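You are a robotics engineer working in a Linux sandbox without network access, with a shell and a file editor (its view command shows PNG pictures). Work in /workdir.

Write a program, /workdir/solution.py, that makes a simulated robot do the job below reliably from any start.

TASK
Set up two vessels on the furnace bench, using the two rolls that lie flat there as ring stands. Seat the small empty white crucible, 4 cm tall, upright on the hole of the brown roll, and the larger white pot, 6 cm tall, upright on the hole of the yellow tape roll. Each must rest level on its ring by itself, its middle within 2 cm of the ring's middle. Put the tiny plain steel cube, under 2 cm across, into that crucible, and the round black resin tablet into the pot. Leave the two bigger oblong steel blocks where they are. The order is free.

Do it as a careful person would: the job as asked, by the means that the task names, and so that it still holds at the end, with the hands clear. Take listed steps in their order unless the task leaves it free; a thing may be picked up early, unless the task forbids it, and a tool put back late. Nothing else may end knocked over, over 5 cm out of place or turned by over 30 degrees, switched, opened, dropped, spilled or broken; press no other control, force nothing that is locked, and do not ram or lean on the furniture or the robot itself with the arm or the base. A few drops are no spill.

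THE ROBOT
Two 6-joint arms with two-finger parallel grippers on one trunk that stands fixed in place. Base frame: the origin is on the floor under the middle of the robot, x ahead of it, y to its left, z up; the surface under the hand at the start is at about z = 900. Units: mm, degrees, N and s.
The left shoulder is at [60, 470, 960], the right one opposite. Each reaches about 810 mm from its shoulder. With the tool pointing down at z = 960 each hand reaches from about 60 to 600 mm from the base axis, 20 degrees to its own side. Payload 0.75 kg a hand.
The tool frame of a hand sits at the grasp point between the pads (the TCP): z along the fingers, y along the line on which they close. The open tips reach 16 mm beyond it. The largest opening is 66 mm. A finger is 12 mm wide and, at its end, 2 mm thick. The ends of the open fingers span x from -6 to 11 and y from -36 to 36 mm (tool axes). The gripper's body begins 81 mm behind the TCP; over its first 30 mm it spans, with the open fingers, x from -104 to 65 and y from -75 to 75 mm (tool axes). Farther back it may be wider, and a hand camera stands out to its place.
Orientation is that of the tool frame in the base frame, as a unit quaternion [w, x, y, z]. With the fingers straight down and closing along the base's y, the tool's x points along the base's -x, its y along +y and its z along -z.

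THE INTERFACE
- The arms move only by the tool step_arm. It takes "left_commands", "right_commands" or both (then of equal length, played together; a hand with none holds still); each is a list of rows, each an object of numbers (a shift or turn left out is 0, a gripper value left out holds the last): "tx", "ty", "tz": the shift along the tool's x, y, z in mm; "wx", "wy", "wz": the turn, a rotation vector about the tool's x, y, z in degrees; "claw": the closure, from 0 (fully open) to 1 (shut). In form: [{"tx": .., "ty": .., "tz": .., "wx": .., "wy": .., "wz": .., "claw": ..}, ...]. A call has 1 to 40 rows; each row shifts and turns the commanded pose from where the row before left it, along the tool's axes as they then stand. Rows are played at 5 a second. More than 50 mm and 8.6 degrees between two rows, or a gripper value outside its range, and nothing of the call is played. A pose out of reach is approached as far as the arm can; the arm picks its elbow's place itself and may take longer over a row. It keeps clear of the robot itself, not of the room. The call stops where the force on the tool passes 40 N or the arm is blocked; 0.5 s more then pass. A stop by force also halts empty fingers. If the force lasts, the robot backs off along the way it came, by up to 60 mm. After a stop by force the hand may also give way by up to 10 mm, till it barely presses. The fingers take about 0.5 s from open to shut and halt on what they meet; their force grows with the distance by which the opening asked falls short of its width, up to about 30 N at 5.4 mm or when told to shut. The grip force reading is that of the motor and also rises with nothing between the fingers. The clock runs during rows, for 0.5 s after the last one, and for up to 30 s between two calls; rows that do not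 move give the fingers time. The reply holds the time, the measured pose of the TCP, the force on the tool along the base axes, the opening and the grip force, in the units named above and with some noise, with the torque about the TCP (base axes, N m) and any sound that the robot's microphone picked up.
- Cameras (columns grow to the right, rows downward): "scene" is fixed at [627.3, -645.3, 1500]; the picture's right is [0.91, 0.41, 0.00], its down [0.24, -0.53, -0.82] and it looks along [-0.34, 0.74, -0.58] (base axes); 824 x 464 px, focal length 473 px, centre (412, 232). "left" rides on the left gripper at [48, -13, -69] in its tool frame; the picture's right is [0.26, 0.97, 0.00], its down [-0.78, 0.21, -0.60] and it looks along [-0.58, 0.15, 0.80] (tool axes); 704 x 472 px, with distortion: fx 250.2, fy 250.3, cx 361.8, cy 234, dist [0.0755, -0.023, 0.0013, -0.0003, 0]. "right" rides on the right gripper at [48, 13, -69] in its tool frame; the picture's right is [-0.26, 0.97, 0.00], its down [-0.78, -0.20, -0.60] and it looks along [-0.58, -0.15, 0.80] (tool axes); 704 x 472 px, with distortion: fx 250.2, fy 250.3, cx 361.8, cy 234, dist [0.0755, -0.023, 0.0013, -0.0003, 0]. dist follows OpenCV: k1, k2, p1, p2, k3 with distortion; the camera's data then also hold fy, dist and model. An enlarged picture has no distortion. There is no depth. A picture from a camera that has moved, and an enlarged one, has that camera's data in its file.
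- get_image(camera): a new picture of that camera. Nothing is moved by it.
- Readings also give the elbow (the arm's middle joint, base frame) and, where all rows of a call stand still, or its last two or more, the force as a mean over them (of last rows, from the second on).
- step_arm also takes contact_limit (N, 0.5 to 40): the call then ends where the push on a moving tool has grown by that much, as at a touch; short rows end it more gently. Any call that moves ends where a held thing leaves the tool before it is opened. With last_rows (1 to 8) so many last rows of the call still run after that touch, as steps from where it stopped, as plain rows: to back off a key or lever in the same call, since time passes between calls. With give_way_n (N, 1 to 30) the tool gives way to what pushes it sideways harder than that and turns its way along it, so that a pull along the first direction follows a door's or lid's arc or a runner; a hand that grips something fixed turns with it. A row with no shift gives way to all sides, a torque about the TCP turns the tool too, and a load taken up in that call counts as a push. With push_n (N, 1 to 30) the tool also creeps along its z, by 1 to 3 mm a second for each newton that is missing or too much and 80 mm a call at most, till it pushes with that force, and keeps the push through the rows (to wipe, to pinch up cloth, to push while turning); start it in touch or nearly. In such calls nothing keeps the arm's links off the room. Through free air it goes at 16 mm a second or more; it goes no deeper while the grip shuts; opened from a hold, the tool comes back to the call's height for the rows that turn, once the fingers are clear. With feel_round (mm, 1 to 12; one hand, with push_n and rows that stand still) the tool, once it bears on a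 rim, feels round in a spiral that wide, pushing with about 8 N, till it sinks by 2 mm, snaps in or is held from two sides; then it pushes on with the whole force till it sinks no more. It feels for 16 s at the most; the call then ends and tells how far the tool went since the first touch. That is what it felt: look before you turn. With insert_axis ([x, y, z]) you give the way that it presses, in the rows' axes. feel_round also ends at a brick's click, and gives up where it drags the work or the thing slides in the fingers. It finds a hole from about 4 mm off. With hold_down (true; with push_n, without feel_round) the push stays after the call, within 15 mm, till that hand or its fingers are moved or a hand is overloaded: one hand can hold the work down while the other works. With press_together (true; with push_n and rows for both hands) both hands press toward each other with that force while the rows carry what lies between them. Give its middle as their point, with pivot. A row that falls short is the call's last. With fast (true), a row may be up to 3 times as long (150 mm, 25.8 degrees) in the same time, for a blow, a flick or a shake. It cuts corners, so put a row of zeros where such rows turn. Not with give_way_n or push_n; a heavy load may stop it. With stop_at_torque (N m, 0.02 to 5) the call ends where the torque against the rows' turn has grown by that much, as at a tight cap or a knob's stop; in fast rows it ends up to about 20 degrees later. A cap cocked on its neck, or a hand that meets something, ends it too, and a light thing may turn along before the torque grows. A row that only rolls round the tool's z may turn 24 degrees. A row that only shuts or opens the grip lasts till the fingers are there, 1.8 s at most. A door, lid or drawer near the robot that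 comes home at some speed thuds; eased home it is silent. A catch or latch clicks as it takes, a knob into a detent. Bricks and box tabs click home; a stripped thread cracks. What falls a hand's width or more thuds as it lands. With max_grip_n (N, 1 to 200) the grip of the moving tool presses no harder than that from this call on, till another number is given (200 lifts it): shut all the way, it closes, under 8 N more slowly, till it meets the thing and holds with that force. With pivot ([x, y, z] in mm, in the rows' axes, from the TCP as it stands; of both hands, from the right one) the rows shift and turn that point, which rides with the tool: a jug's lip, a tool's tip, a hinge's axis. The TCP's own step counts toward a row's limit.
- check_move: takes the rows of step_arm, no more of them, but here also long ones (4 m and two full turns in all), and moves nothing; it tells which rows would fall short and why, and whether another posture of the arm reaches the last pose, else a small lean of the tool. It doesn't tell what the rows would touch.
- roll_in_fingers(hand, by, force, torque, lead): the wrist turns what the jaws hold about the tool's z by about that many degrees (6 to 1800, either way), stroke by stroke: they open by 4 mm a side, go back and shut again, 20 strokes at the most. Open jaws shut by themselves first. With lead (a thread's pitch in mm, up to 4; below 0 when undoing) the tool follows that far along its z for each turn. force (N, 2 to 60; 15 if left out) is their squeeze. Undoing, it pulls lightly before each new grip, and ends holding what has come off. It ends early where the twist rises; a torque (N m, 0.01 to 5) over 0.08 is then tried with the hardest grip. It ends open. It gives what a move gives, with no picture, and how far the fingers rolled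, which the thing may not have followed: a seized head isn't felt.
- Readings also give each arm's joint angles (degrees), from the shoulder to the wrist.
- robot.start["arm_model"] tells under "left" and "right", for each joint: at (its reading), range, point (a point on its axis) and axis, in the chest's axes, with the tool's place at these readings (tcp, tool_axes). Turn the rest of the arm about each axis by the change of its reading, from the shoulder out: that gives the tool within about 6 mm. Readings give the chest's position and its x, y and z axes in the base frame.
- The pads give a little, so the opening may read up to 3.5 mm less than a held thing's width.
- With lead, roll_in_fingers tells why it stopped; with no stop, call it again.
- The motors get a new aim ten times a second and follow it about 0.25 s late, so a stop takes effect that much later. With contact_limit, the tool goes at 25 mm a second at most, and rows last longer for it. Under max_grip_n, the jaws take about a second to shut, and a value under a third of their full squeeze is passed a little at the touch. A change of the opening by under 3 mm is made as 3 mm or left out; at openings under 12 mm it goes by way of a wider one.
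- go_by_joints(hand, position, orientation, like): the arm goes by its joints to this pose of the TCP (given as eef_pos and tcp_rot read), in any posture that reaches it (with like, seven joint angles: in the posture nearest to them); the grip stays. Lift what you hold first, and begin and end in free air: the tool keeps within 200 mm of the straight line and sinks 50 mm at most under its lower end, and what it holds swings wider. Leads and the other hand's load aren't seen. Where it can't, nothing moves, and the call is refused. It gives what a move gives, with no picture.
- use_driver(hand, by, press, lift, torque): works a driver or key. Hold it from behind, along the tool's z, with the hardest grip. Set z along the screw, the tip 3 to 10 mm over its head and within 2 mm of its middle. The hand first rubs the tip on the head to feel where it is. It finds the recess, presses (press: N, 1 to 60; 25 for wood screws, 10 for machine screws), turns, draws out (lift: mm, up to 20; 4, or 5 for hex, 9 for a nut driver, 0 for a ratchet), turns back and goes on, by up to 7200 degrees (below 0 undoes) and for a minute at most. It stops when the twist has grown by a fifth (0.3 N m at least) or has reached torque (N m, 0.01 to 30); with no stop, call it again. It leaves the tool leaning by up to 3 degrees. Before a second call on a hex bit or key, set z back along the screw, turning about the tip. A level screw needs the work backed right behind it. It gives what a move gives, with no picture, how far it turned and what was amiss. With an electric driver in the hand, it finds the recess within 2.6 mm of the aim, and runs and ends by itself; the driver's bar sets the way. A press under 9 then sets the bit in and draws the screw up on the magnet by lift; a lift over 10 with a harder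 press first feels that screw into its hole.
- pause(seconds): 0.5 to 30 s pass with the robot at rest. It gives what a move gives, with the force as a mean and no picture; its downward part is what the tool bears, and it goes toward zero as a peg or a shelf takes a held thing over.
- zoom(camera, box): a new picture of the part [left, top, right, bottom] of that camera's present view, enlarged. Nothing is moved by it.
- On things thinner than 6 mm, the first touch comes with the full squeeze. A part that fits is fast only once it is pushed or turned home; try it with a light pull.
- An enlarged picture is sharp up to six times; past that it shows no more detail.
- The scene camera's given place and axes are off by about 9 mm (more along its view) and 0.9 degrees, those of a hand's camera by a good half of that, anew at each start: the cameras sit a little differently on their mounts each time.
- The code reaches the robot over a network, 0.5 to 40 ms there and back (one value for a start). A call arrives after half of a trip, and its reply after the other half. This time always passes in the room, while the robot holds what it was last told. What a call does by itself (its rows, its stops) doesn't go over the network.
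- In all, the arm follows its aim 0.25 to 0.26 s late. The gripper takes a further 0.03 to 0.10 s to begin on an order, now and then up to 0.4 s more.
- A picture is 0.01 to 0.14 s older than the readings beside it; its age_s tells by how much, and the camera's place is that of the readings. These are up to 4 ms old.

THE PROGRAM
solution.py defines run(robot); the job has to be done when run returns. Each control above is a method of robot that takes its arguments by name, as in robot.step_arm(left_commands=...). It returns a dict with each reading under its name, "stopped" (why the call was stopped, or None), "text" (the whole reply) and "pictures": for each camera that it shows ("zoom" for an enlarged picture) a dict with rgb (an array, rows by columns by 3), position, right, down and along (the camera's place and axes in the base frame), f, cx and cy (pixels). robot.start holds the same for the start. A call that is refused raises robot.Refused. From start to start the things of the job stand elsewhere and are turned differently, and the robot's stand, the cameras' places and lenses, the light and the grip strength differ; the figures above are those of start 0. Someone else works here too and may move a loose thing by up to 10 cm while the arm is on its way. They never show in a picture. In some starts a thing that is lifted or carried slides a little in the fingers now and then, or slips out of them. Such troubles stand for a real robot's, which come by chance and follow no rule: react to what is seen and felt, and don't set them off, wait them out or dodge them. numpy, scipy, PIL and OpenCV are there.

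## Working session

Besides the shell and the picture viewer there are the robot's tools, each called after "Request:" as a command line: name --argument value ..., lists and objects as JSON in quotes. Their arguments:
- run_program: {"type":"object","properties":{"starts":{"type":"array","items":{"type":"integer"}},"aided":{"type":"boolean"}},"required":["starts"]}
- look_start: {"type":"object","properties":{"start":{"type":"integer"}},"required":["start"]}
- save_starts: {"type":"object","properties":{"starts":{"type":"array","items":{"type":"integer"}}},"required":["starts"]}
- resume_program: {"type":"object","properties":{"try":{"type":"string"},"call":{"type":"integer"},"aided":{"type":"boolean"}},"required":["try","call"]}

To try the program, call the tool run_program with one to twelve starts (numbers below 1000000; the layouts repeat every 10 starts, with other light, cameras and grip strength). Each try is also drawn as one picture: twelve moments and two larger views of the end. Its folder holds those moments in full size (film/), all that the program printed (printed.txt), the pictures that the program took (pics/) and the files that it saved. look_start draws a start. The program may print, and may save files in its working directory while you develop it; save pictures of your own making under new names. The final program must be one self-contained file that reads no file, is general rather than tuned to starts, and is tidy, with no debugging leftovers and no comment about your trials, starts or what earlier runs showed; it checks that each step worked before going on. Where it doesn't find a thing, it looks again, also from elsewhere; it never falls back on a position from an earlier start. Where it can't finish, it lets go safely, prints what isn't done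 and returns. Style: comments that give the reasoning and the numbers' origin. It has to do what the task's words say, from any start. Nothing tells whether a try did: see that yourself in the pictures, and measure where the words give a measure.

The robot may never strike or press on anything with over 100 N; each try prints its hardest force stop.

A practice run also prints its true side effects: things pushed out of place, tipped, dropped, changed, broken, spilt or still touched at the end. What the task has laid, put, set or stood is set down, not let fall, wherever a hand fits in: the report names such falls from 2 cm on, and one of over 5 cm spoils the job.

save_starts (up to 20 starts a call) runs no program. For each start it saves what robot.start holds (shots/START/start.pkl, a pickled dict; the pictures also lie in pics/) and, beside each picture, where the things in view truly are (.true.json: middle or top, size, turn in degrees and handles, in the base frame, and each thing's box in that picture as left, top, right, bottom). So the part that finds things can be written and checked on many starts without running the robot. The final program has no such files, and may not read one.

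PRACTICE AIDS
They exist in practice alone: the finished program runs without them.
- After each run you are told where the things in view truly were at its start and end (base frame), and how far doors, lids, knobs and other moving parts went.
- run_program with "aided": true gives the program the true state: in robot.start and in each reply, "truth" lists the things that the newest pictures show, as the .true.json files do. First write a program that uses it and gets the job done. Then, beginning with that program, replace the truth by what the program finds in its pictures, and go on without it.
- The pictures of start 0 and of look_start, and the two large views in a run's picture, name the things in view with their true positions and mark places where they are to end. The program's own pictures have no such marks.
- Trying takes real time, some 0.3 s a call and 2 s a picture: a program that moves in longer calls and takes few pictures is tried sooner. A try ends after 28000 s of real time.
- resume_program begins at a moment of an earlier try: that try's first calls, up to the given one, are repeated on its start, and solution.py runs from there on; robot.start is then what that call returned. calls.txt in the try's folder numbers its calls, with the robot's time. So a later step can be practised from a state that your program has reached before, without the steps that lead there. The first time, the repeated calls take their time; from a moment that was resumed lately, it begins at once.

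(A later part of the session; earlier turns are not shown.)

```bash
cd /workdir; grep -n "DROP tablet" -A62 runs/017_start32/trace.txt | cut -c1-190 | grep -v "held \["; echo; grep -n "lies otherwise" -B3 runs/017_start32/trace.txt | cut -c1-190 | head -24
```

```text
197:118 ## DROP tablet [388. 19. 958.]
198-118 MOVE left 20 to [459.6 182.3 1008.3] az -15 t 40 miss [-76.9 -158.6 -21.5 -2.2 -3.4 -22.1] q [95. 35. 31. -46.] F 14 
199-118 ## injected
200-118 ## the tablet has slipped out of the fingers
201-119 LOOK scene 1871 yellow 0.99/271; brown 0.91/193; pot 0.91/110; crucib 0.96/114; second 0.74/46 | new [] | dtool 
202-120 MOVE left 25 to [343.7 12.8 992.1] az 180 t 15 miss [-0.7 0.5 6.5 -0.3 -0.6 0.2] q [57. 18. 83. 114.] F 28 
203-121 LOOK left 250 block 0.55/38; second 0.96/96 | new ['tablet'] | dtool [0.1 2.4 2.1 -0. -0.3 -0.1]
204-121 ## left hand: the tablet to the pot
205-122 CLAW left 60.0 -> 60.5 0.1
206-123 MOVE left 21 to [360.7 -0.8 976.5] az -60 t 10 miss [1.1 -1.1 -3.5 0.1 0.1 0.3] q [54. 4. 80. 1.] F 23 
207-124 LOOK left 250 yellow 0.76/181; brown 0.87/139; crucib 0.70/71; tablet 0.65/128; block 0.75/69; second 0.89/98 | new [] | dtool [0.2 -0.2 -0.5 -0.2 0.4 -0.2]
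208-124  true tablet [364.0, -3.0, 911.0] tilt 0 z [900.0, 922.0] est [364.4 -6.8 910.8] lean 0.0
209-125 MOVE left 4 to [362.7 -3.8 956.7] az -60 t 10 miss [-0.3 -0.9 3.7 -0.4 -0.3 0.4] q [56. 4. 77. 0.] F 9 
210-126 MOVE left 1 to [362.7 -3.8 956.7] az -60 t 10 miss [0.1 -0.2 -0.7 0. -0.1 -0.1] q [56. 4. 76. 1.] F 5 
211-127 LOOK left 250 yellow 0.98/122; brown 0.86/146; crucib 0.68/75; tablet 0.71/143; block 0.75/72; second 0.92/106 | new [] | dtool [-0.3 0.1 -0.3 -0.1 0.1 -0.1]
212-127  true tablet [364.0, -3.0, 911.0] tilt 0 z [900.0, 922.0] est [364.5 -6.7 910.6] lean 0.0
213-128 MOVE left 5 to [364.9 -7.5 931.9] az -60 t 10 miss [0.2 0.2 1.3 -0. -0.2 -0.1] q [58. 4. 73. 1.] F 9 
214-129 LOOK left 250 yellow 1.00/60; brown 0.87/156; crucib 0.65/81; tablet 0.77/168; block 0.78/79; second 0.92/119 | new [] | dtool [-0.5 0.2 0.3 0.1 0.1 -0.]
215-129  true tablet [364.0, -3.0, 911.0] tilt 0 z [900.0, 922.0] est [364.4 -6.7 910.6] lean 0.0
216-130 MOVE left 1 to [364.9 -7.5 931.9] az -60 t 10 miss [-0.8 -0. -0.3 0.1 -0. -0.1] q [58. 4. 73. 1.] F 7 
217-131 LOOK left 250 yellow 1.00/58; brown 0.88/156; crucib 0.71/82; tablet 0.78/169; block 0.77/79; second 0.91/116 | new [] | dtool [-0. 0.1 0.1 0. 0. -0.]
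218-131  true tablet [364.0, -3.0, 911.0] tilt 0 z [900.0, 922.0] est [364.4 -6.7 910.6] lean 0.0
219-132 CLAW left 0.0 -> 34.8 12.9
220-133 MOVE left 6 to [363.5 -6.7 955.] az -60 t 10 miss [-1.3 -0. -6. 0.3 0.5 -0.3] q [55. 4. 76. 1.] F 11 
221-134 LOOK left 250 yellow 0.93/94; brown 0.90/89; crucib 0.70/53; tablet 0.80/143; block 0.76/67; second 0.96/56 | new [] | dtool [0.6 -0.5 -0.4 -0.1 -0. -0.]
222-134  true tablet [362.0, -2.0, 930.0] tilt 1 z [919.0, 941.0] est [363.8 -7. 928.5] lean 3.3
224-135 MOVE left 21 to [457.3 182.1 1014.5] az -180 t 10 miss [0.5 0.8 2.3 -0.2 -0.6 0.] q [72. 11. 79. 139.] F 22 
225-136 LOOK left 250 yellow 0.90/328; pot 0.82/72; tablet 0.90/148; second 0.47/43; stud 0.67/36 | new [] | dtool [0.9 0.2 -1.7 0.6 -0.4 0.1]
226-136  true tablet [464.0, 187.0, 999.0] tilt 21 z [980.0, 1018.0] est [465.8 181.8 996.2] lean 23.5
228-137 MOVE left 3 to [457.5 182.3 1004.4] az 180 t 10 miss [0.6 0.2 1.7 -0.4 0.1 0.3] q [73. 10. 78. 139.] F 9 
229-138 LOOK left 250 yellow 0.92/324; pot 0.85/86; tablet 0.87/144; second 0.46/37; stud 0.75/32 | new [] | dtool [0.2 -0.1 0.2 0.1 0. 0.]
230-138  true tablet [463.0, 187.0, 990.0] tilt 20 z [971.0, 1008.0] est [464.9 180.9 986.8] lean 22.3
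232-139 MOVE left 7 to [457.5 182.3 974.6] az 180 t 10 miss [-0.3 0.8 0.9 -0.5 -0. 0.1] q [79. 10. 72. 139.] F 9 
233-140 MOVE left 1 to [457.5 182.3 974.6] az 180 t 10 miss [-0.5 -0.1 -0.3 0.1 0.1 -0.2] q [78. 10. 72. 139.] F 23 
234-141 LOOK left 250 yellow 0.98/246; pot 0.66/143; tablet 0.69/70 | new [] | dtool [0.4 0.2 -0.4 -0. 0.1 0.2]
235-141  true pot [459.0, 187.0, 930.0] tilt 0 z [900.0, 960.0] est [461.8 182.2 930.2] lean 0.1
236-141  true tablet [462.0, 186.0, 958.0] tilt 20 z [939.0, 976.0] est [464.1 180.7 955.2] lean 22.4
238-142 MOVE left 3 to [457.4 182.2 968.6] az 180 t 10 miss [0.6 1. 1.7 0.1 -0. -0.1] q [79. 10. 71. 139.] F 11 
239-143 CLAW left 38.3 -> 37.8 0.1
240-144 CLAW left 18.0 -> 17.8 0.0
241-145 MOVE left 9 to [450.3 183.5 1014.7] az -180 t 10 miss [-0.8 -0.6 -0.9 -0. 0.2 -0.2] q [74. 10. 79. 139.] F 10 
242-146 LOOK left 250 yellow 0.90/370; pot 0.08/116; second 0.46/76; stud 0.86/43 | new ['pot'] | dtool [0.8 0.6 -0.1 -0.1 0.3 -0.1]
243-146  INSIDE tablet 1 votes 1
244-146 ## left hand: the pot to the yellow roll
245-147 CLAW left 66.0 -> 66.0 0.0
246-148 MOVE left 34 to [435.7 183.6 975.] az 0 t 40 miss [-1.7 -2. 2.4 -0.6 -0.5 0.1] q [106. 48. 46. -77.] F 8 
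247-149 LOOK left 250 yellow 1.00/140; pot 0.98/294 | new [] | dtool [2.1 -0.9 -0.3 0.1 0.2 -0.1]
248-149  true pot [467.0, 188.0, 930.0] tilt 0 z [900.0, 960.0] est [469.9 183.6 930.4] lean 0.0
249-150 MOVE left 5 to [448.4 183.6 959.8] az -0 t 40 miss [-0.2 -1.3 0.4 -0.2 -0.2 -0.] q [106. 49. 43. -78.] F 15 
250-151 LOOK left 250 yellow 1.00/63; pot 0.91/336 | new [] | dtool [0.1 0.2 -0.3 -0. 0.1 -0.]
251-151  true pot [467.0, 188.0, 930.0] tilt 0 z [900.0, 960.0] est [469.8 183.7 930.5] lean 0.0
252-152 MOVE left 6 to [464.4 183.7 940.7] az 0 t 40 miss [1.1 -0.7 0.9 -0.1 -0.2 -0.3] q [105. 50. 40. -79.] F 16 
253-153 MOVE left 1 to [464.4 183.7 940.7] az 0 t 40 miss [-0.5 -0.6 -0.5 0.1 0.2 -0.1] q [105. 50. 41. -78.] F 5 
254-154 LOOK left 250 yellow 1.00/50; pot 0.73/411 | new [] | dtool [0.4 -0.1 -0.8 -0.2 -0.1 -0.1]
255-154  true pot [467.0, 188.0, 930.0] tilt 0 z [900.0, 960.0] est [469.8 183.6 930.5] lean 0.0
256-155 MOVE left 1 to [464.4 183.6 940.7] az 0 t 40 miss [-0.1 -0.6 -0.3 0.1 0.2 -0.] q [104. 50. 41. -78.] F 15 
257-156 LOOK left 250 yellow 1.00/50; pot 0.72/413 | new [] | dtool [0.2 0. -0.1 -0. -0.1 -0.]
258-156  true pot [467.0, 188.0, 930.0] tilt 0 z [900.0, 960.0] est [469.8 183.6 930.6] lean 0.0
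259-157 CLAW left 0.0 -> 57.8 16.1

25-17 MOVE right 10 to [496.1 -349.7 970.7] az 90 t 5 miss [0.7 0.3 -1. 0.3 -0.4 -0.] q [83. 5. 77. -76.] F 20 
26-18 LOOK right 250 yellow 0.96/120; brown 0.77/189; pot 0.54/56; crucib 0.72/121; block 0.71/14; second 0.56/27; stud 0.73/11; cube 0.64/78 | new [] | dtool [0.2 -1.2 0.2 0.3 -0.6 0.2]
27-18  true cube [498.0, -340.0, 907.0] tilt 0 z [900.0, 914.0] est [496.7 -347.6 907.5] lean 0.0
28:18 ## from near by, the cube lies otherwise than was thought
--
33-21 MOVE right 2 to [496.5 -339.2 968.5] az 89 t 5 miss [0.5 0.3 1.4 -0.3 -0. 0.2] q [77. -5. 82. -68.] F 17 
34-22 LOOK right 250 yellow 1.00/34; brown 0.87/236; crucib 0.79/141; block 0.79/29; second 0.52/42; cube 0.91/76 | new [] | dtool [-0.2 -0.1 -0. 0. -0.1 0.]
35-22  true cube [498.0, -340.0, 907.0] tilt 0 z [900.0, 914.0] est [496.4 -347.2 907.] lean 0.0
36:22 ## from near by, the cube lies otherwise than was thought
--
41-25 MOVE right 4 to [496.5 -360.4 971.7] az 89 t 15 miss [1.2 0.2 -0.3 -0.2 -0.2 -0.2] q [85. 15. 75. -83.] F 19 
42-26 LOOK right 250 yellow 0.90/97; brown 0.75/159; pot 0.39/46; crucib 0.83/109; second 0.67/18; stud 0.50/26; second 0.71/14; cube 0.53/78 | new [] | dtool [0.3 -0.3 0.4 -0. -0.1 -0.]
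43-26  true cube [498.0, -340.0, 907.0] tilt 0 z [900.0, 914.0] est [497.1 -348.5 909.] lean 0.1
44:26 ## from near by, the cube lies otherwise than was thought
--
49-29 MOVE right 15 to [484.4 -351. 971.6] az -0 t 15 miss [-0.7 -0.3 -0.4 -0.3 0.3 -0.] q [98. -6. 60. 22.] F 11 
50-30 LOOK right 250 brown 1.00/16; crucib 0.80/97; cube 0.27/77 | new ['cube'] | dtool [-0.4 0.8 -0.1 -0. 0.1 0.]
51-30  true cube [498.0, -340.0, 907.0] tilt 0 z [900.0, 914.0] est [496.5 -346.8 908.] lean 0.0
52:30 ## from near by, the cube lies otherwise than was thought
```

```bash
cd /workdir; grep -n "DROP crucible" -A16 runs/017_start34/trace.txt | cut -c1-190 | grep -v "held \["; grep -n "DROP tablet" -A16 runs/017_start34/trace.txt | cut -c1-190 | grep -v "held \["; ls runs/017_start34/*.jpg | tr '\n' ' ' | sed 's/runs.017_start34.//g'
```

```text
85:51 ## DROP crucible [485. -139. 958.]
86-51 MOVE right 14 to [482.1 -143.1 1001.3] az 30 t 20 miss [1.2 3.1 0. -0.1 -0.2 0.] q [72. -2. 66. 9.] F 19 
87-51 ## injected
88-51 ## the crucible has slipped out of the fingers
89-52 LOOK scene 1253 yellow 0.99/209; brown 0.69/253; tablet 0.88/76; block 1.00/10; second 0.88/113 | new [] | dtool 
90-53 MOVE right 26 to [453.6 -122.3 1032.1] az 180 t 15 miss [0.8 1.1 -7.6 -0.9 0.3 -0.2] q [ 58. -10. 84. -135.] F 6 
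91-54 LOOK right 250 yellow 0.96/304; brown 0.61/306; pot 0.92/167; second 0.67/60 | new [] | dtool [-0.2 2.8 -3.2 -0.2 0.3 0.2]
92-56 MOVE right 44 to [435.7 -116.4 992.1] az -75 t 15 miss [1.2 -1.4 -1.1 -0.1 -0.2 -0.5] q [64. 15. 82. 111.] F 21 
93-57 LOOK right 250 yellow 0.98/129; brown 0.81/174; tablet 0.98/88; block 0.73/111 | new [] | dtool [-0.9 1.6 -0.4 -0.2 0.4 -0.1]
94-59 MOVE right 44 to [508.5 -161. 1032.1] az 180 t 15 miss [0.7 -2.2 4.2 0.4 -0.9 0.] q [ 53. -8. 84. -144.] F 24 
95-60 LOOK right 250 yellow 0.99/212; brown 0.76/146; pot 0.99/83; stud 0.92/25 | new [] | dtool [0.4 1.8 -0.3 0. 0.1 0.3]
96-61 MOVE right 4 to [396.2 -124. 1023.6] az 165 t 30 miss [-1.4 -0.3 -1.7 -0.3 0. -0.1] q [ 80. -28. 75. -103.] F 21 
97-62 LOOK right 250 yellow 0.98/282; brown 0.69/341; pot 0.91/119; second 0.92/86; stud 0.95/22 | new ['crucible'] | dtool [-0.2 0.1 -0.7 -0.1 0.2 0.1]
98-62  INSIDE cube 0 votes 0
99-62 ## no way is seen to bring the crucible to the brown roll; looking closer
100-63 MOVE right 19 to [461.8 -170.5 1047.4] az 60 t 15 miss [0.8 -1.4 -0.2 0.1 -0.1 -0.1] q [68. 8. 79. -28.] F 25 
101-64 LOOK right 250 yellow 0.99/68; brown 0.85/225; pot 0.85/55; crucib 0.20/64?; tablet 0.93/58; block 0.86/88; stud 0.76/37 | new [] | dtool [0.2 0.9 -0. 0. 0.3 0.1]
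156:113 ## DROP tablet [373. -18. 968.]
157-113 MOVE left 21 to [402.6 138.5 1008.8] az 30 t 40 miss [-34.9 -152.6 -10.3 0.3 0.1 -69.9] q [83. 19. 40. -33.] F 18 
158-113 ## injected
159-113 ## the tablet has slipped out of the fingers
160-114 LOOK scene 1418 yellow 0.98/299; brown 0.26/76; pot 0.91/186; crucib 0.49/115; block 0.84/109; stud 0.98/53; second 0.80/15 | new [] | dtool 
161-115 MOVE left 20 to [312.7 38.9 992.1] az -150 t 15 miss [-1.1 -3. 2.9 -0.9 -0. -0.4] q [61. 12. 89. 86.] F 14 
162-116 LOOK left 250 yellow 1.00/91; brown 0.79/70; block 0.67/110; second 0.65/31 | new [] | dtool [1.1 1.1 1. -0. 0.6 -0.]
163-117 MOVE left 8 to [415. 49.3 992.1] az 165 t 15 miss [-0.6 -0.6 0.3 -0.2 -0.3 -0.1] q [59. 7. 76. 142.] F 24 
164-118 LOOK left 250 yellow 0.84/257; brown 0.78/129; pot 0.66/191; block 0.79/116; second 0.50/12 | new [] | dtool [1.4 0.1 -1.1 0.1 0.4 -0.1]
165-119 MOVE left 34 to [220. 470.1 1120.] az 0 t 0 miss [-6.2 -2.5 4.7 -0.8 -2.3 -0.4] q [111. -3. 104. 2.] F 9 
166-120 MOVE right 26 to [295.3 -16.9 992.1] az 150 t 15 miss [-4.7 4.3 -6.8 -0.8 -0.6 0.] q [55. -14. 93. -82.] F 26 
167-121 LOOK right 250 yellow 1.00/45; pot 0.88/205; block 0.69/61; stud 0.80/60 | new [] | dtool [-1. -0.3 -2.3 -0.1 -0. -0.]
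168-122 MOVE right 5 to [409.1 -82.6 983.6] az 165 t 30 miss [-1.9 0.8 -3.2 -0.1 0.4 0.2] q [ 72. -28. 74. -101.] F 23 
169-123 LOOK right 250 yellow 0.86/374; brown 0.41/233; pot 0.96/122; crucib 0.57/115; second 0.54/131 | new ['tablet'] | dtool [0.5 0.3 -0.2 -0.1 0.2 0.]
170-123 ## no way is seen to bring the tablet to the pot; looking closer
171-124 MOVE right 28 to [220. -469.9 1120.] az -0 t 0 miss [-4. -1.7 5. 0.9 -1.6 0.2] q [110. 2. 106. -3.] F 8 
172-125 MOVE left 31 to [432.5 68.5 1011.5] az 180 t 30 miss [1.2 -0.5 -9. 1. 0.3 0.3] q [68. 24. 69. 119.] F 21 
o000_scene.jpg o001_scene.jpg o002_scene.jpg o003_left.jpg o003_right.jpg o003_scene.jpg o007_right.jpg o009_right.jpg o011_right.jpg o014_right.jpg o017_scene.jpg o020_right.jpg o023_right.jpg o025_right.jpg o028_right.jpg o030_right.jpg o032_right.jpg o034_right.jpg o039_right.jpg o042_right.jpg o044_right.jpg o046_right.jpg o049_right.jpg o052_scene.jpg o054_right.jpg o057_right.jpg o060_right.jpg o062_right.jpg o064_right.jpg o066_right.jpg o067_scene.jpg o069_right.jpg o071_right.jpg o073_right.jpg o076_right.jpg o079_right.jpg o081_right.jpg o083_right.jpg o084_scene.jpg o087_right.jpg o089_right.jpg o091_right.jpg o095_left.jpg o100_left.jpg o103_left.jpg o108_left.jpg o111_left.jpg o114_scene.jpg o116_left.jpg o118_left.jpg o121_right.jpg o123_right.jpg o126_left.jpg o128_left.jpg o131_right.jpg o134_left.jpg o136_scene.jpg o137_scene.jpg o138_scene.jpg o140_right.jpg o142_right.jpg o144_right.jpg o146_right.jpg o148_right.jpg o150_right.jpg o152_right.jpg o154_right.jpg o156_right.jpg o158_right.jpg o160_right.jpg o163_right.jpg o166_left.jpg o168_left.jpg o171_right.jpg o174_left.jpg o176_scene.jpg o177_scene.jpg o178_scene.jpg o180_right.jpg o182_right.jpg o184_right.jpg o186_right.jpg o188_right.jpg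 o191_right.jpg o193_right.jpg o196_left.jpg o199_right.jpg o201_right.jpg o203_right.jpg o206_left.jpg o208_left.jpg o211_right.jpg o214_left.jpg o216_scene.jpg o217_scene.jpg 
```

```bash
cd /workdir; wc -l src/*.py; cat dev/build.sh; cat src/1_geometry.py src/2_models.py
```

```text
  238 src/1_geometry.py
  249 src/2_models.py
  548 src/3_sight.py
  279 src/4_motion.py
  546 src/5_job.py
 1860 total
#!/bin/bash
# usage: build.sh [lib|dev|final] [experiment file]
cd /workdir
cat src/[1-9]_*.py > dev/prog.py
case "$1" in
 dev) cat dev/prog.py ${2:+dev/$2} dev/hook.py > solution.py;;
 final) cp dev/prog.py solution.py;;
esac
"""Seat a crucible and a pot on two rolls; put a steel cube into one and a tablet into the other.

The arm's readings are several degrees and millimetres off, and its force reading is mostly
friction, so the work is done by sight:

* Every thing is a small solid of known size whose edges are fitted to the pictures.
* One Kalman filter holds the places of the things together with the errors of the arms and the
  cameras. Each picture improves all of them.
* Grips and ways are chosen afresh from what is seen, clear of the furniture and the other things.
* Each step is checked in a picture; one that failed is planned again from the new state.

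Units are mm, degrees and N. A pose is a 4 x 4 matrix, in the base frame unless said otherwise.
"""
import collections
import contextlib
import copy
import itertools

import cv2
import numpy as np
from scipy.sparse.csgraph import dijkstra
from scipy.spatial.transform import Rotation

BENCH_Z = 900.0
UP = np.array([0.0, 0.0, 1.0])


class Mishap(Exception):
    """A step did not go as planned."""


# ---------------------------------------------------------------------------------------------
# Poses. These functions also work on stacks of poses.
# ---------------------------------------------------------------------------------------------

def shift(offset):
    offset = np.asarray(offset, float)
    T = np.zeros(offset.shape[:-1] + (4, 4)) + np.eye(4)
    T[..., :3, 3] = offset
    return T


def turn(vector):
    """The pose that turns by a rotation vector."""
    vector = np.radians(np.asarray(vector, float))
    T = shift(np.zeros(vector.shape))
    T[..., :3, :3] = Rotation.from_rotvec(vector.reshape(-1, 3)).as_matrix().reshape(
        vector.shape + (3,))
    return T


def about(axis, angle):
    return turn(np.multiply.outer(angle, np.eye(3)["xyz".index(axis)]))


def place(T):
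    return T[..., :3, 3]


def apply(T, points):
    return points @ np.swapaxes(T[..., :3, :3], -1, -2) + T[..., None, :3, 3]


def nudge(T, step):
    """T shifted by step[:3] and turned about its own origin by step[3:], in the parent's axes."""
    step = np.asarray(step, float)
    moved = turn(step[..., 3:]) @ T
    moved[..., :3, 3] = place(T) + step[..., :3]
    return moved


def difference(A, B):
    """The step that nudges B into A."""
    R = A[..., :3, :3] @ np.swapaxes(B[..., :3, :3], -1, -2)
    vector = Rotation.from_matrix(R.reshape(-1, 3, 3)).as_rotvec(degrees=True)
    return np.concatenate([place(A) - place(B), vector.reshape(R.shape[:-1])], -1)


def backed(poses, distance):
    return poses @ shift(-distance * UP)


def raised(poses, height):
    return shift(height * UP) @ poses


def heading(azimuth, tilt):
    """The tool pointing down and leaning by tilt toward azimuth; the fingers close level."""
    return about("z", azimuth) @ about("y", 180.0 - np.asarray(tilt, float))


def lean(T):
    """How far the z axis of a pose is from upright."""
    return np.degrees(np.arccos(np.clip(T[..., 2, 2], -1, 1)))


def azimuth_of(T):
    """The azimuth of a tool pose, or the yaw of an upright thing: both have a level y axis."""
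    return np.degrees(np.arctan2(-T[..., 0, 1], T[..., 1, 1]))


def line(A, B, pace):
    """Poses on the straight way from A (left out) to B, at most `pace` mm or 6 degrees apart."""
    step = difference(B, A)
    count = int(max(norm(step[:3]) / pace, norm(step[3:]) / 6)) + 1
    return nudge(A, np.outer(np.arange(1, count + 1) / count, step))


def grid(*axes):
    return np.stack(np.meshgrid(*axes, indexing="ij"), -1).reshape(-1, len(axes)).astype(float)


inv = np.linalg.inv


def norm(vectors):
    return np.linalg.norm(vectors, axis=-1)


# ---------------------------------------------------------------------------------------------
# Solids: they give edges to look for, hide what is behind them and are kept clear of.
# ---------------------------------------------------------------------------------------------

def circle(radius, z, corners=32):
    angle = np.arange(corners) * 2 * np.pi / corners
    return np.c_[radius * np.cos(angle), radius * np.sin(angle), np.full(corners, float(z))]


def rectangle(x0, x1, y0, y1, z):
    return np.array([[x0, y0, z], [x1, y0, z], [x1, y1, z], [x0, y1, z]], float)


class Solid:
    """A convex body stacked from polygons, with sample points every `pitch` along its edges.

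    An edge's polarity is +1 where the picture is brighter outside it, -1 where it is brighter
    inside, 0 where that depends on the light. `outline` and `rim` give it for the silhouette and
    for the last polygon; `marks` are further (polygon, polarity) edges on the top face. Without
    a `foot`, the first polygon is no edge: the solid goes on into another there.
    """

    wall = None  # its thickness, if the solid is an open cup

    def __init__(self, rings, pitch, outline=0, rim=0, marks=(), creases=True, foot=True):
        rings = np.array(rings, float)
        levels, n = rings.shape[:2]
        self.rings, self.outline = rings, outline
        self.middle = rings.mean((0, 1))
        self.radius = norm(rings - self.middle).max()
        sides = [rings[[k, k, k + 1, k + 1], [i, (i + 1) % n, (i + 1) % n, i]]
                 for k in range(levels - 1) for i in range(n)]
        faces = [rings[0], *sides, rings[-1]]
        centres = np.array([f.mean(0) for f in faces])
        normals = np.array([np.cross(f - c, np.roll(f, -1, 0) - c).sum(0)
                            for f, c in zip(faces, centres)])
        normals *= (np.sign((normals * (centres - self.middle)).sum(1)) / norm(normals))[:, None]
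        self.normals, self.offsets = normals, (normals * centres).sum(1)
        top = len(faces) - 1

        def face(k, i):
            return 0 if k < 0 else top if k == levels - 1 else 1 + k * n + i % n

        edges = [(rings[k, i], rings[k, (i + 1) % n], face(k - 1, i), face(k, i),
                  rim * (k == levels - 1)) for k in range(not foot, levels) for i in range(n)]
        edges += [(rings[k, i], rings[k + 1, i], face(k, i - 1), face(k, i), 0)
                  for k in range(levels - 1) for i in range(n)]
        # The inner edge of a cup's rim is only sharp on the near side, where it hides the wall.
        edges += [(ring[i], ring[(i + 1) % n], top, face(levels - 2, i) if self.wall else top, polarity)
                  for ring, polarity in marks for i in range(n)]
        samples = []
        for a, b, one, other, polarity in edges:
            count = max(1, round(norm(b - a) / pitch))
            samples += [(a + (j + 0.5) / count * (b - a), (b - a) / count, (one, other), polarity)
                        for j in range(count)]
        self.points, self.steps, self.faces, self.polarity = map(np.array, zip(*samples))
        self.is_mark = self.faces[:, 0] == top
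        self.sharp = self.is_mark | creases & (normals[self.faces].prod(1).sum(1) < 0.7)
        # Outward is away from the middle of the top face for its edges, else from the body's.
        on_top = (self.faces == top).any(1)
        self.outward = self.points - np.where(on_top[:, None], centres[-1], self.middle)

    def edges_from(self, eye):
        """Indices and polarities of the samples on the silhouette and on visible creases."""
        facing = (self.normals @ eye > self.offsets)[self.faces]
        silhouette = (facing[:, 0] != facing[:, 1]) & ~self.is_mark
        index = np.flatnonzero(silhouette | self.sharp & facing.all(1))
        polarity = np.where(facing[:, 1], self.polarity, 0) + self.outline * silhouette
        return index, polarity[index]

    def hides(self, eye, points, grow):
        """Which of the sight lines from the eye to the points pass through the grown solid."""
        near = self.normals @ eye - self.offsets - grow
        far = points @ self.normals.T - self.offsets - grow
        crossing = near / (near - far + 1e-9)
        enter = np.where((near > 0) & (far <= 0), crossing, 0).max(-1)
        leave = np.where((near <= 0) & (far > 0), crossing, 1).min(-1)
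        return (enter < leave) & ~((near > 0) & (far > 0)).any(-1)

    def skin(self, spacing):
        """Points spread over the surface; the corners are among them."""
        caps = self.rings[[0, -1]].mean(1, keepdims=True) + 0 * self.rings[0]
        rings, cloud = [caps[0], *self.rings, caps[1]], []
        for low, high in zip(rings, rings[1:]):
            for t in np.linspace(0, 1, 2 + int(norm(high - low).max() / spacing)):
                ring = low + t * (high - low)
                for a, b in zip(ring, np.roll(ring, -1, 0)):
                    cloud.append(np.linspace(a, b, 1 + int(norm(b - a) / spacing), False))
        cloud = np.concatenate([*self.rings, *cloud])
        return cloud[np.unique(cloud // (0.6 * spacing), axis=0, return_index=True)[1]]


class Box(Solid):
    def __init__(self, x0, x1, y0, y1, z0, z1, pitch=6.0):
        super().__init__([rectangle(x0, x1, y0, y1, z0), rectangle(x0, x1, y0, y1, z1)], pitch)
        self.half, self.heights = np.array([x1 - x0, y1 - y0, z1 - z0]) / 2, (z0, z1)

    def distance(self, points):
        gap = np.abs(points - self.middle) - self.half
        return norm(np.maximum(gap, 0)) + np.minimum(gap.max(-1), 0)


class Round(Solid):
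    """A turned body with a profile of (radius, z); with a wall thickness, an open cup."""

    def __init__(self, profile, wall=None, marks=(), pitch=0.7, **looks):
        self.radii, self.heights = np.array(profile, float).T
        self.wall = wall
        marks = [(circle(radius, self.heights[-1]), polarity) for radius, polarity in marks]
        super().__init__([circle(*level) for level in profile], pitch, marks=marks, **looks)

    def distance(self, points):
        z = points[..., 2]
        side = norm(points[..., :2]) - np.interp(z, self.heights, self.radii)
        if self.wall:
            side = np.maximum(side, -side - self.wall)
        end = np.maximum(z - self.heights[-1], self.heights[0] - z)
        return (np.hypot(np.maximum(side, 0), np.maximum(end, 0))
                + np.minimum(np.maximum(side, end), 0))


# ---------------------------------------------------------------------------------------------
# What there is. The sizes were measured in enlarged pictures. A thing's frame sits in the middle
# of its foot.
# ---------------------------------------------------------------------------------------------

class Body:
    """Solids that move as one. Its pose is `base`, nudged by six numbers of the filter."""

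    def __init__(self, name, solids, rests=(), colour=None, tolerance=0.2, base=None, holder=None):
        self.name, self.solids = name, solids
        self.variants = [solids]    # a box is modelled upright, once for each way round
        self.rests = list(rests)    # the ways it can lie on the bench
        self.colour = colour        # test on the logarithm of its top's colour over the bench's
        self.tolerance = tolerance  # how well its edges match the model
        self.count = 25             # how many of its edge samples have errors of their own
        self.base = base            # None while its place is unknown
        self.holder = holder        # the arm in whose tool frame `base` is given
        self.doubted = False        # the last picture that should have shown it did not
        self.handled = False        # it may since have come to lie on top of something
        self.last_seen = None       # where to search first when it is missing
        self.searched = 0           # for each place on the bench, how often it was sought there
        self.vessel = None          # the vessel that it may have got into
        self.votes = 0              # pictures that show it in there, less those that do not
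        self.slot = None

    @property
    def shape(self):
        return self.solids[0]

    @property
    def height(self):
        return self.shape.rings[-1, 0, 2]

    @property
    def inside(self):
        return self.base is None and self.votes > 0

    @property
    def missing(self):
        return not self.holder and not self.inside and (self.base is None or self.doubted)


def turned(rest, step, span=180):
    return list(about("z", np.arange(0, span, step)) @ rest)


def on_its_side(shape):
    """The pose of a round thing that lies on the uppermost stretch of its wall."""
    (r0, r1), (z0, z1) = shape.radii[-2:], shape.heights[-2:]
    T = about("y", 90 - np.degrees(np.arctan2(r1 - r0, z1 - z0)))
    T = shift(-apply(T, shape.middle[None])[0]) @ T
    return shift(-apply(T, shape.rings)[..., 2].min() * UP) @ T


def is_yellow(c):
    return min(c[0], c[1]) - c[2] > 0.4


def is_brown(c):
    return c[0] - c[1] > 0.04 and not is_yellow(c)


def is_grey(c):
    return np.ptp(c) < 0.4


def is_white(c):
    return is_grey(c) and c.mean() > -0.15


def is_black(c):
    return is_grey(c) and c.mean() < -0.28


# The crucible is as wide as the brown roll's hole 15 mm above its foot. The pot's foot is wider
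# than the tape's hole. The floors of both vessels are 6 mm thick.
SINKS = {("crucible", "brown roll"): 15}
FLOOR = 6


def make_things():
    """The loose things, the easiest to recognise first: each find rules out places for the next."""
    upright = [np.eye(4)]
    block = Box(-20, 20, -15, 15, 0, 16, 0.7)
    stud = Round([(13, 0), (13, 77)])
    cubes = [[Box(-x / 2, x / 2, -y / 2, y / 2, 0, z, 0.7)]
             for z, y, x in itertools.permutations((14, 16, 18))]
    pot = Round([(28, 0), (32, 60)], wall=3, rim=-1, marks=[(29, 1)])
    crucible = Round([(13, 0), (19.9, 15), (22.9, 40)], wall=2.2, rim=-1, marks=[(20.7, 1)])
    things = [
        Body("yellow roll", [Round([(45, 0), (45, 50)], marks=[(24, 1)])], upright, is_yellow),
        Body("brown roll", [Round([(50, 0), (50, 40)], marks=[(22, -1), (19.5, 1)])], upright,
             is_brown),
        Body("pot", [pot], upright, is_white),
        Body("crucible", [crucible], upright, is_white, tolerance=0.35),
        Body("tablet", [Round([(18, 0), (18, 22)], outline=1)], upright, is_black),
        Body("block", [block], turned(np.eye(4), 10), is_grey, tolerance=0.3),
        Body("second block", [block], turned(np.eye(4), 10), is_grey, tolerance=0.3),
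        Body("stud", [stud], upright, is_grey, tolerance=0.5),
        Body("second stud", [stud], upright, is_grey, tolerance=0.5),
        Body("cube", cubes[0], turned(np.eye(4), 15), is_grey, tolerance=0.3),
    ]
    things[-1].variants = cubes
    return {thing.name: thing for thing in things}


def make_furniture():
    """Bench, furnace and oven, from the bench's front edge in line with the furnace's middle.

    The first body has the edges that are sharp enough to look for; the second has the parts that
    are only to be kept clear of.
    """
    plain = [Box(0, 650, -685, 1460, -30, 0),        # bench top
             Box(260, 580, -380, 140, 0, 12),        # furnace: base plate,
             Box(270, 526, -375, -150, 12, 122),     # control box,
             Box(329, 556, -125, 125, 190, 250),     # chamber,
             Box(328, 329, -45, 45, 198, 245),       # warning label,
             Box(331, 531, -100, 100, 250, 280),     # lid
             Box(200, 618, 390, 850, 15, 496),       # oven: housing,
             Box(180, 200, 390, 850, 118, 496)]      # door
    rough = [Box(307, 540, -120, 120, 12, 190),      # quench pot and the chamber's legs
             Box(253, 330, -47, 47, 175, 191),       # handle of the drop gate
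             Box(312, 330, -68, 68, 170, 196),       # drop gate
             Box(340, 380, -20, 20, 280, 325),       # knob of the lid
             Box(243, 270, -219, -185, 49, 83),      # heat switch
             Box(100, 220, -630, -375, 0, 30),       # fire brick
             Box(136, 180, 427, 443, 253, 362),      # oven: handle,
             Box(172, 200, 650, 810, 44, 80),        # dials,
             Box(260, 310, 362, 390, 0, 40),         # fixing bracket
             Box(120, 650, 850, 1460, 0, 500)]       # whatever stands beyond the oven
    return Body("furniture", plain, list(about("z", np.arange(-6.0, 7, 2))), tolerance=2.0), rough


# The hand, in the tool frame. A finger is a wedge, 10 mm wide and 2 mm thick at its end, given
# here for the shut hand; it only touches things with its last few millimetres.
TIP = np.array([3.0, 0.0, 16.0])
MAX_OPENING = 66.0
FINGER_TIP = Solid([rectangle(-15.6, 15.6, 3.8, 18.4, -22), rectangle(-1.95, 7.9, 0, 1.9, 16)],
                   pitch=0.7, outline=1, creases=False, foot=False)
FINGER_ROOT = Solid([rectangle(-20, 20, 8, 38, -81), rectangle(-28, 29, 5, 37, -48),
                     rectangle(-15.6, 15.6, 3.8, 18.4, -22)], pitch=6.0)
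HAND_CAMERA = Box(32, 70, -30, 30, -112, -62)
HAND_PARTS = [Box(-32, 32, -76, 76, -112, -81),      # rail
              Box(-108, -32, -26, 26, -140, -81),    # unused camera and its bracket
              Box(-34, 34, -34, 34, -225, -112)]     # motors, up to the wrist
MIRROR = np.diag([1.0, -1.0, 1.0, 1.0])


def finger_frames(opening):
    return [side @ shift([0, opening / 2, 0]) for side in (np.eye(4), MIRROR)]


# ---------------------------------------------------------------------------------------------
# The arm: waist, shoulder, elbow, and a roll-pitch-roll wrist.
# ---------------------------------------------------------------------------------------------

# From robot.start["arm_model"]; the upper arm is cranked forward by atan(60 / 300).
UPPER_ARM, FOREARM, WRIST_TO_TCP, CRANK = 305.85, 300.0, 199.8, 11.23
LINK = Box(-40, 40, -40, 40, -30, 330, pitch=50)

# The filter's numbers for one arm, and how large they may be. The joints' zeros are off, most of
# all in the wrist; the links sag under their weight; the camera sits askew on the hand. What
# this does not explain is called play, and is forgotten as the arm moves on.
ZEROS, SAG, STAND, PLAY, MOUNT = (slice(0, 6), slice(6, 9), slice(9, 12), slice(12, 18),
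                                  slice(18, 24))
ARM_SPREAD = np.array([1, 1, 1, 3, 2.5, 2, 0.6, 0.6, 0.6, 5, 5, 5,
                       1.2, 1.2, 1.2, 0.3, 0.3, 0.3, 4, 4, 4, 0.35, 0.35, 0.35])


# A joint stops short of its command by its friction, around an offset from the arm's weight
# (degrees, from readings after moves in both directions). Both are adapted after each move.
FRICTION = np.array([0.15, 0.88, 0.47, 0.18, 0.28, 0.15])
DROOP = np.array([0, -0.3, -0.2, 0, 0, 0])


class Arm:
    """Kinematics and present readings. Both arms' joints are counted as the right one's are."""

    def __init__(self, name, start):
        self.name = name
        self.shoulder = np.add(start["chest position"], start["arm_model"][name]["point"][1])
        self.side = np.sign(self.shoulder[1])
        self.read(start)
        self.mount = inv(self.forward(self.joints)) @ camera_pose(start["pictures"][name])
        self.command = self.joints.copy()  # where the motors were last told to go
        self.friction, self.droop = FRICTION.copy(), DROOP.copy()
        self.load, self.gripped = None, 0.0  # what it holds, and the opening when it took that
        self.tried = []                      # the poses at which it set out to grip something
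        self.slot = None

    def read(self, reply):
        T = shift(reply[self.name + "_eef_pos"])
        T[:3, :3] = Rotation.from_quat(np.roll(reply[self.name + "_tcp_rot"], -1)).as_matrix()
        self.joints = self.inverse(T)
        self.opening = reply[self.name + "_opening"]

    def links(self, q):
        """Poses at the shoulder, the elbow and the TCP, each with z along its link."""
        upper = shift(self.shoulder) @ about("z", q[..., 0]) @ about("y", q[..., 1] + CRANK)
        fore = upper @ shift(UPPER_ARM * UP) @ about("y", q[..., 2] - CRANK)
        wrist = about("z", q[..., 3]) @ about("y", q[..., 4]) @ about("z", q[..., 5])
        return upper, fore, fore @ shift(FOREARM * UP) @ wrist @ shift(WRIST_TO_TCP * UP)

    def forward(self, q):
        return self.links(q)[2]

    def inverse(self, T):
        """Joints with the elbow up and the wrist bent down; out of reach, with a straight arm."""
        wrist = place(T) - WRIST_TO_TCP * T[..., :3, 2] - self.shoulder
        span = np.clip(norm(wrist), 10, UPPER_ARM + FOREARM)

        def corner(a, b):
            return np.degrees(np.arccos(np.clip((a * a + span ** 2 - b * b) / (2 * a * span),
                                                -1, 1)))

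        waist = np.degrees(np.arctan2(wrist[..., 1], wrist[..., 0]))
        slope = np.degrees(np.arctan2(norm(wrist[..., :2]), wrist[..., 2]))
        shoulder = slope - corner(UPPER_ARM, FOREARM) - CRANK
        forearm = slope + corner(FOREARM, UPPER_ARM)
        W = about("y", -forearm) @ about("z", -waist) @ T
        last = np.degrees([np.arctan2(W[..., 1, 2], W[..., 0, 2]), np.radians(lean(W)),
                           np.arctan2(W[..., 2, 1], -W[..., 2, 0])])
        return np.stack([waist, shoulder, forearm - shoulder, *last], -1)

    def joint_errors(self, q, errors):
        """Wrong zeros, and a sag that grows with the lever of each link's weight."""
        upper = np.sin(np.radians(q[..., 1] + CRANK))
        fore = np.sin(np.radians(q[..., 1] + q[..., 2]))
        hand = np.sin(np.radians(q[..., 1] + q[..., 2] + q[..., 4]))
        sag = errors[..., SAG] * np.stack([upper + (fore + hand) / 2, fore + hand / 2, hand], -1)
        return errors[..., ZEROS] + sag @ np.eye(6)[[1, 2, 4]]

    def true_pose(self, q, errors):
        T = self.forward(q + self.joint_errors(q, errors))
        return shift(errors[..., STAND]) @ nudge(T, errors[..., PLAY])

    def joints_for(self, T, errors):
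        """The joint readings at which the tool truly is at T."""
        q = self.inverse(nudge(shift(-errors[STAND]) @ T, -errors[PLAY]))
        return q - self.joint_errors(q - self.joint_errors(q, errors), errors)


def camera_pose(picture):
    T = shift(picture["position"])
    u, _, v = np.linalg.svd(np.array([picture["right"], picture["down"], picture["along"]]).T)
    T[:3, :3] = u @ v
    return T
```

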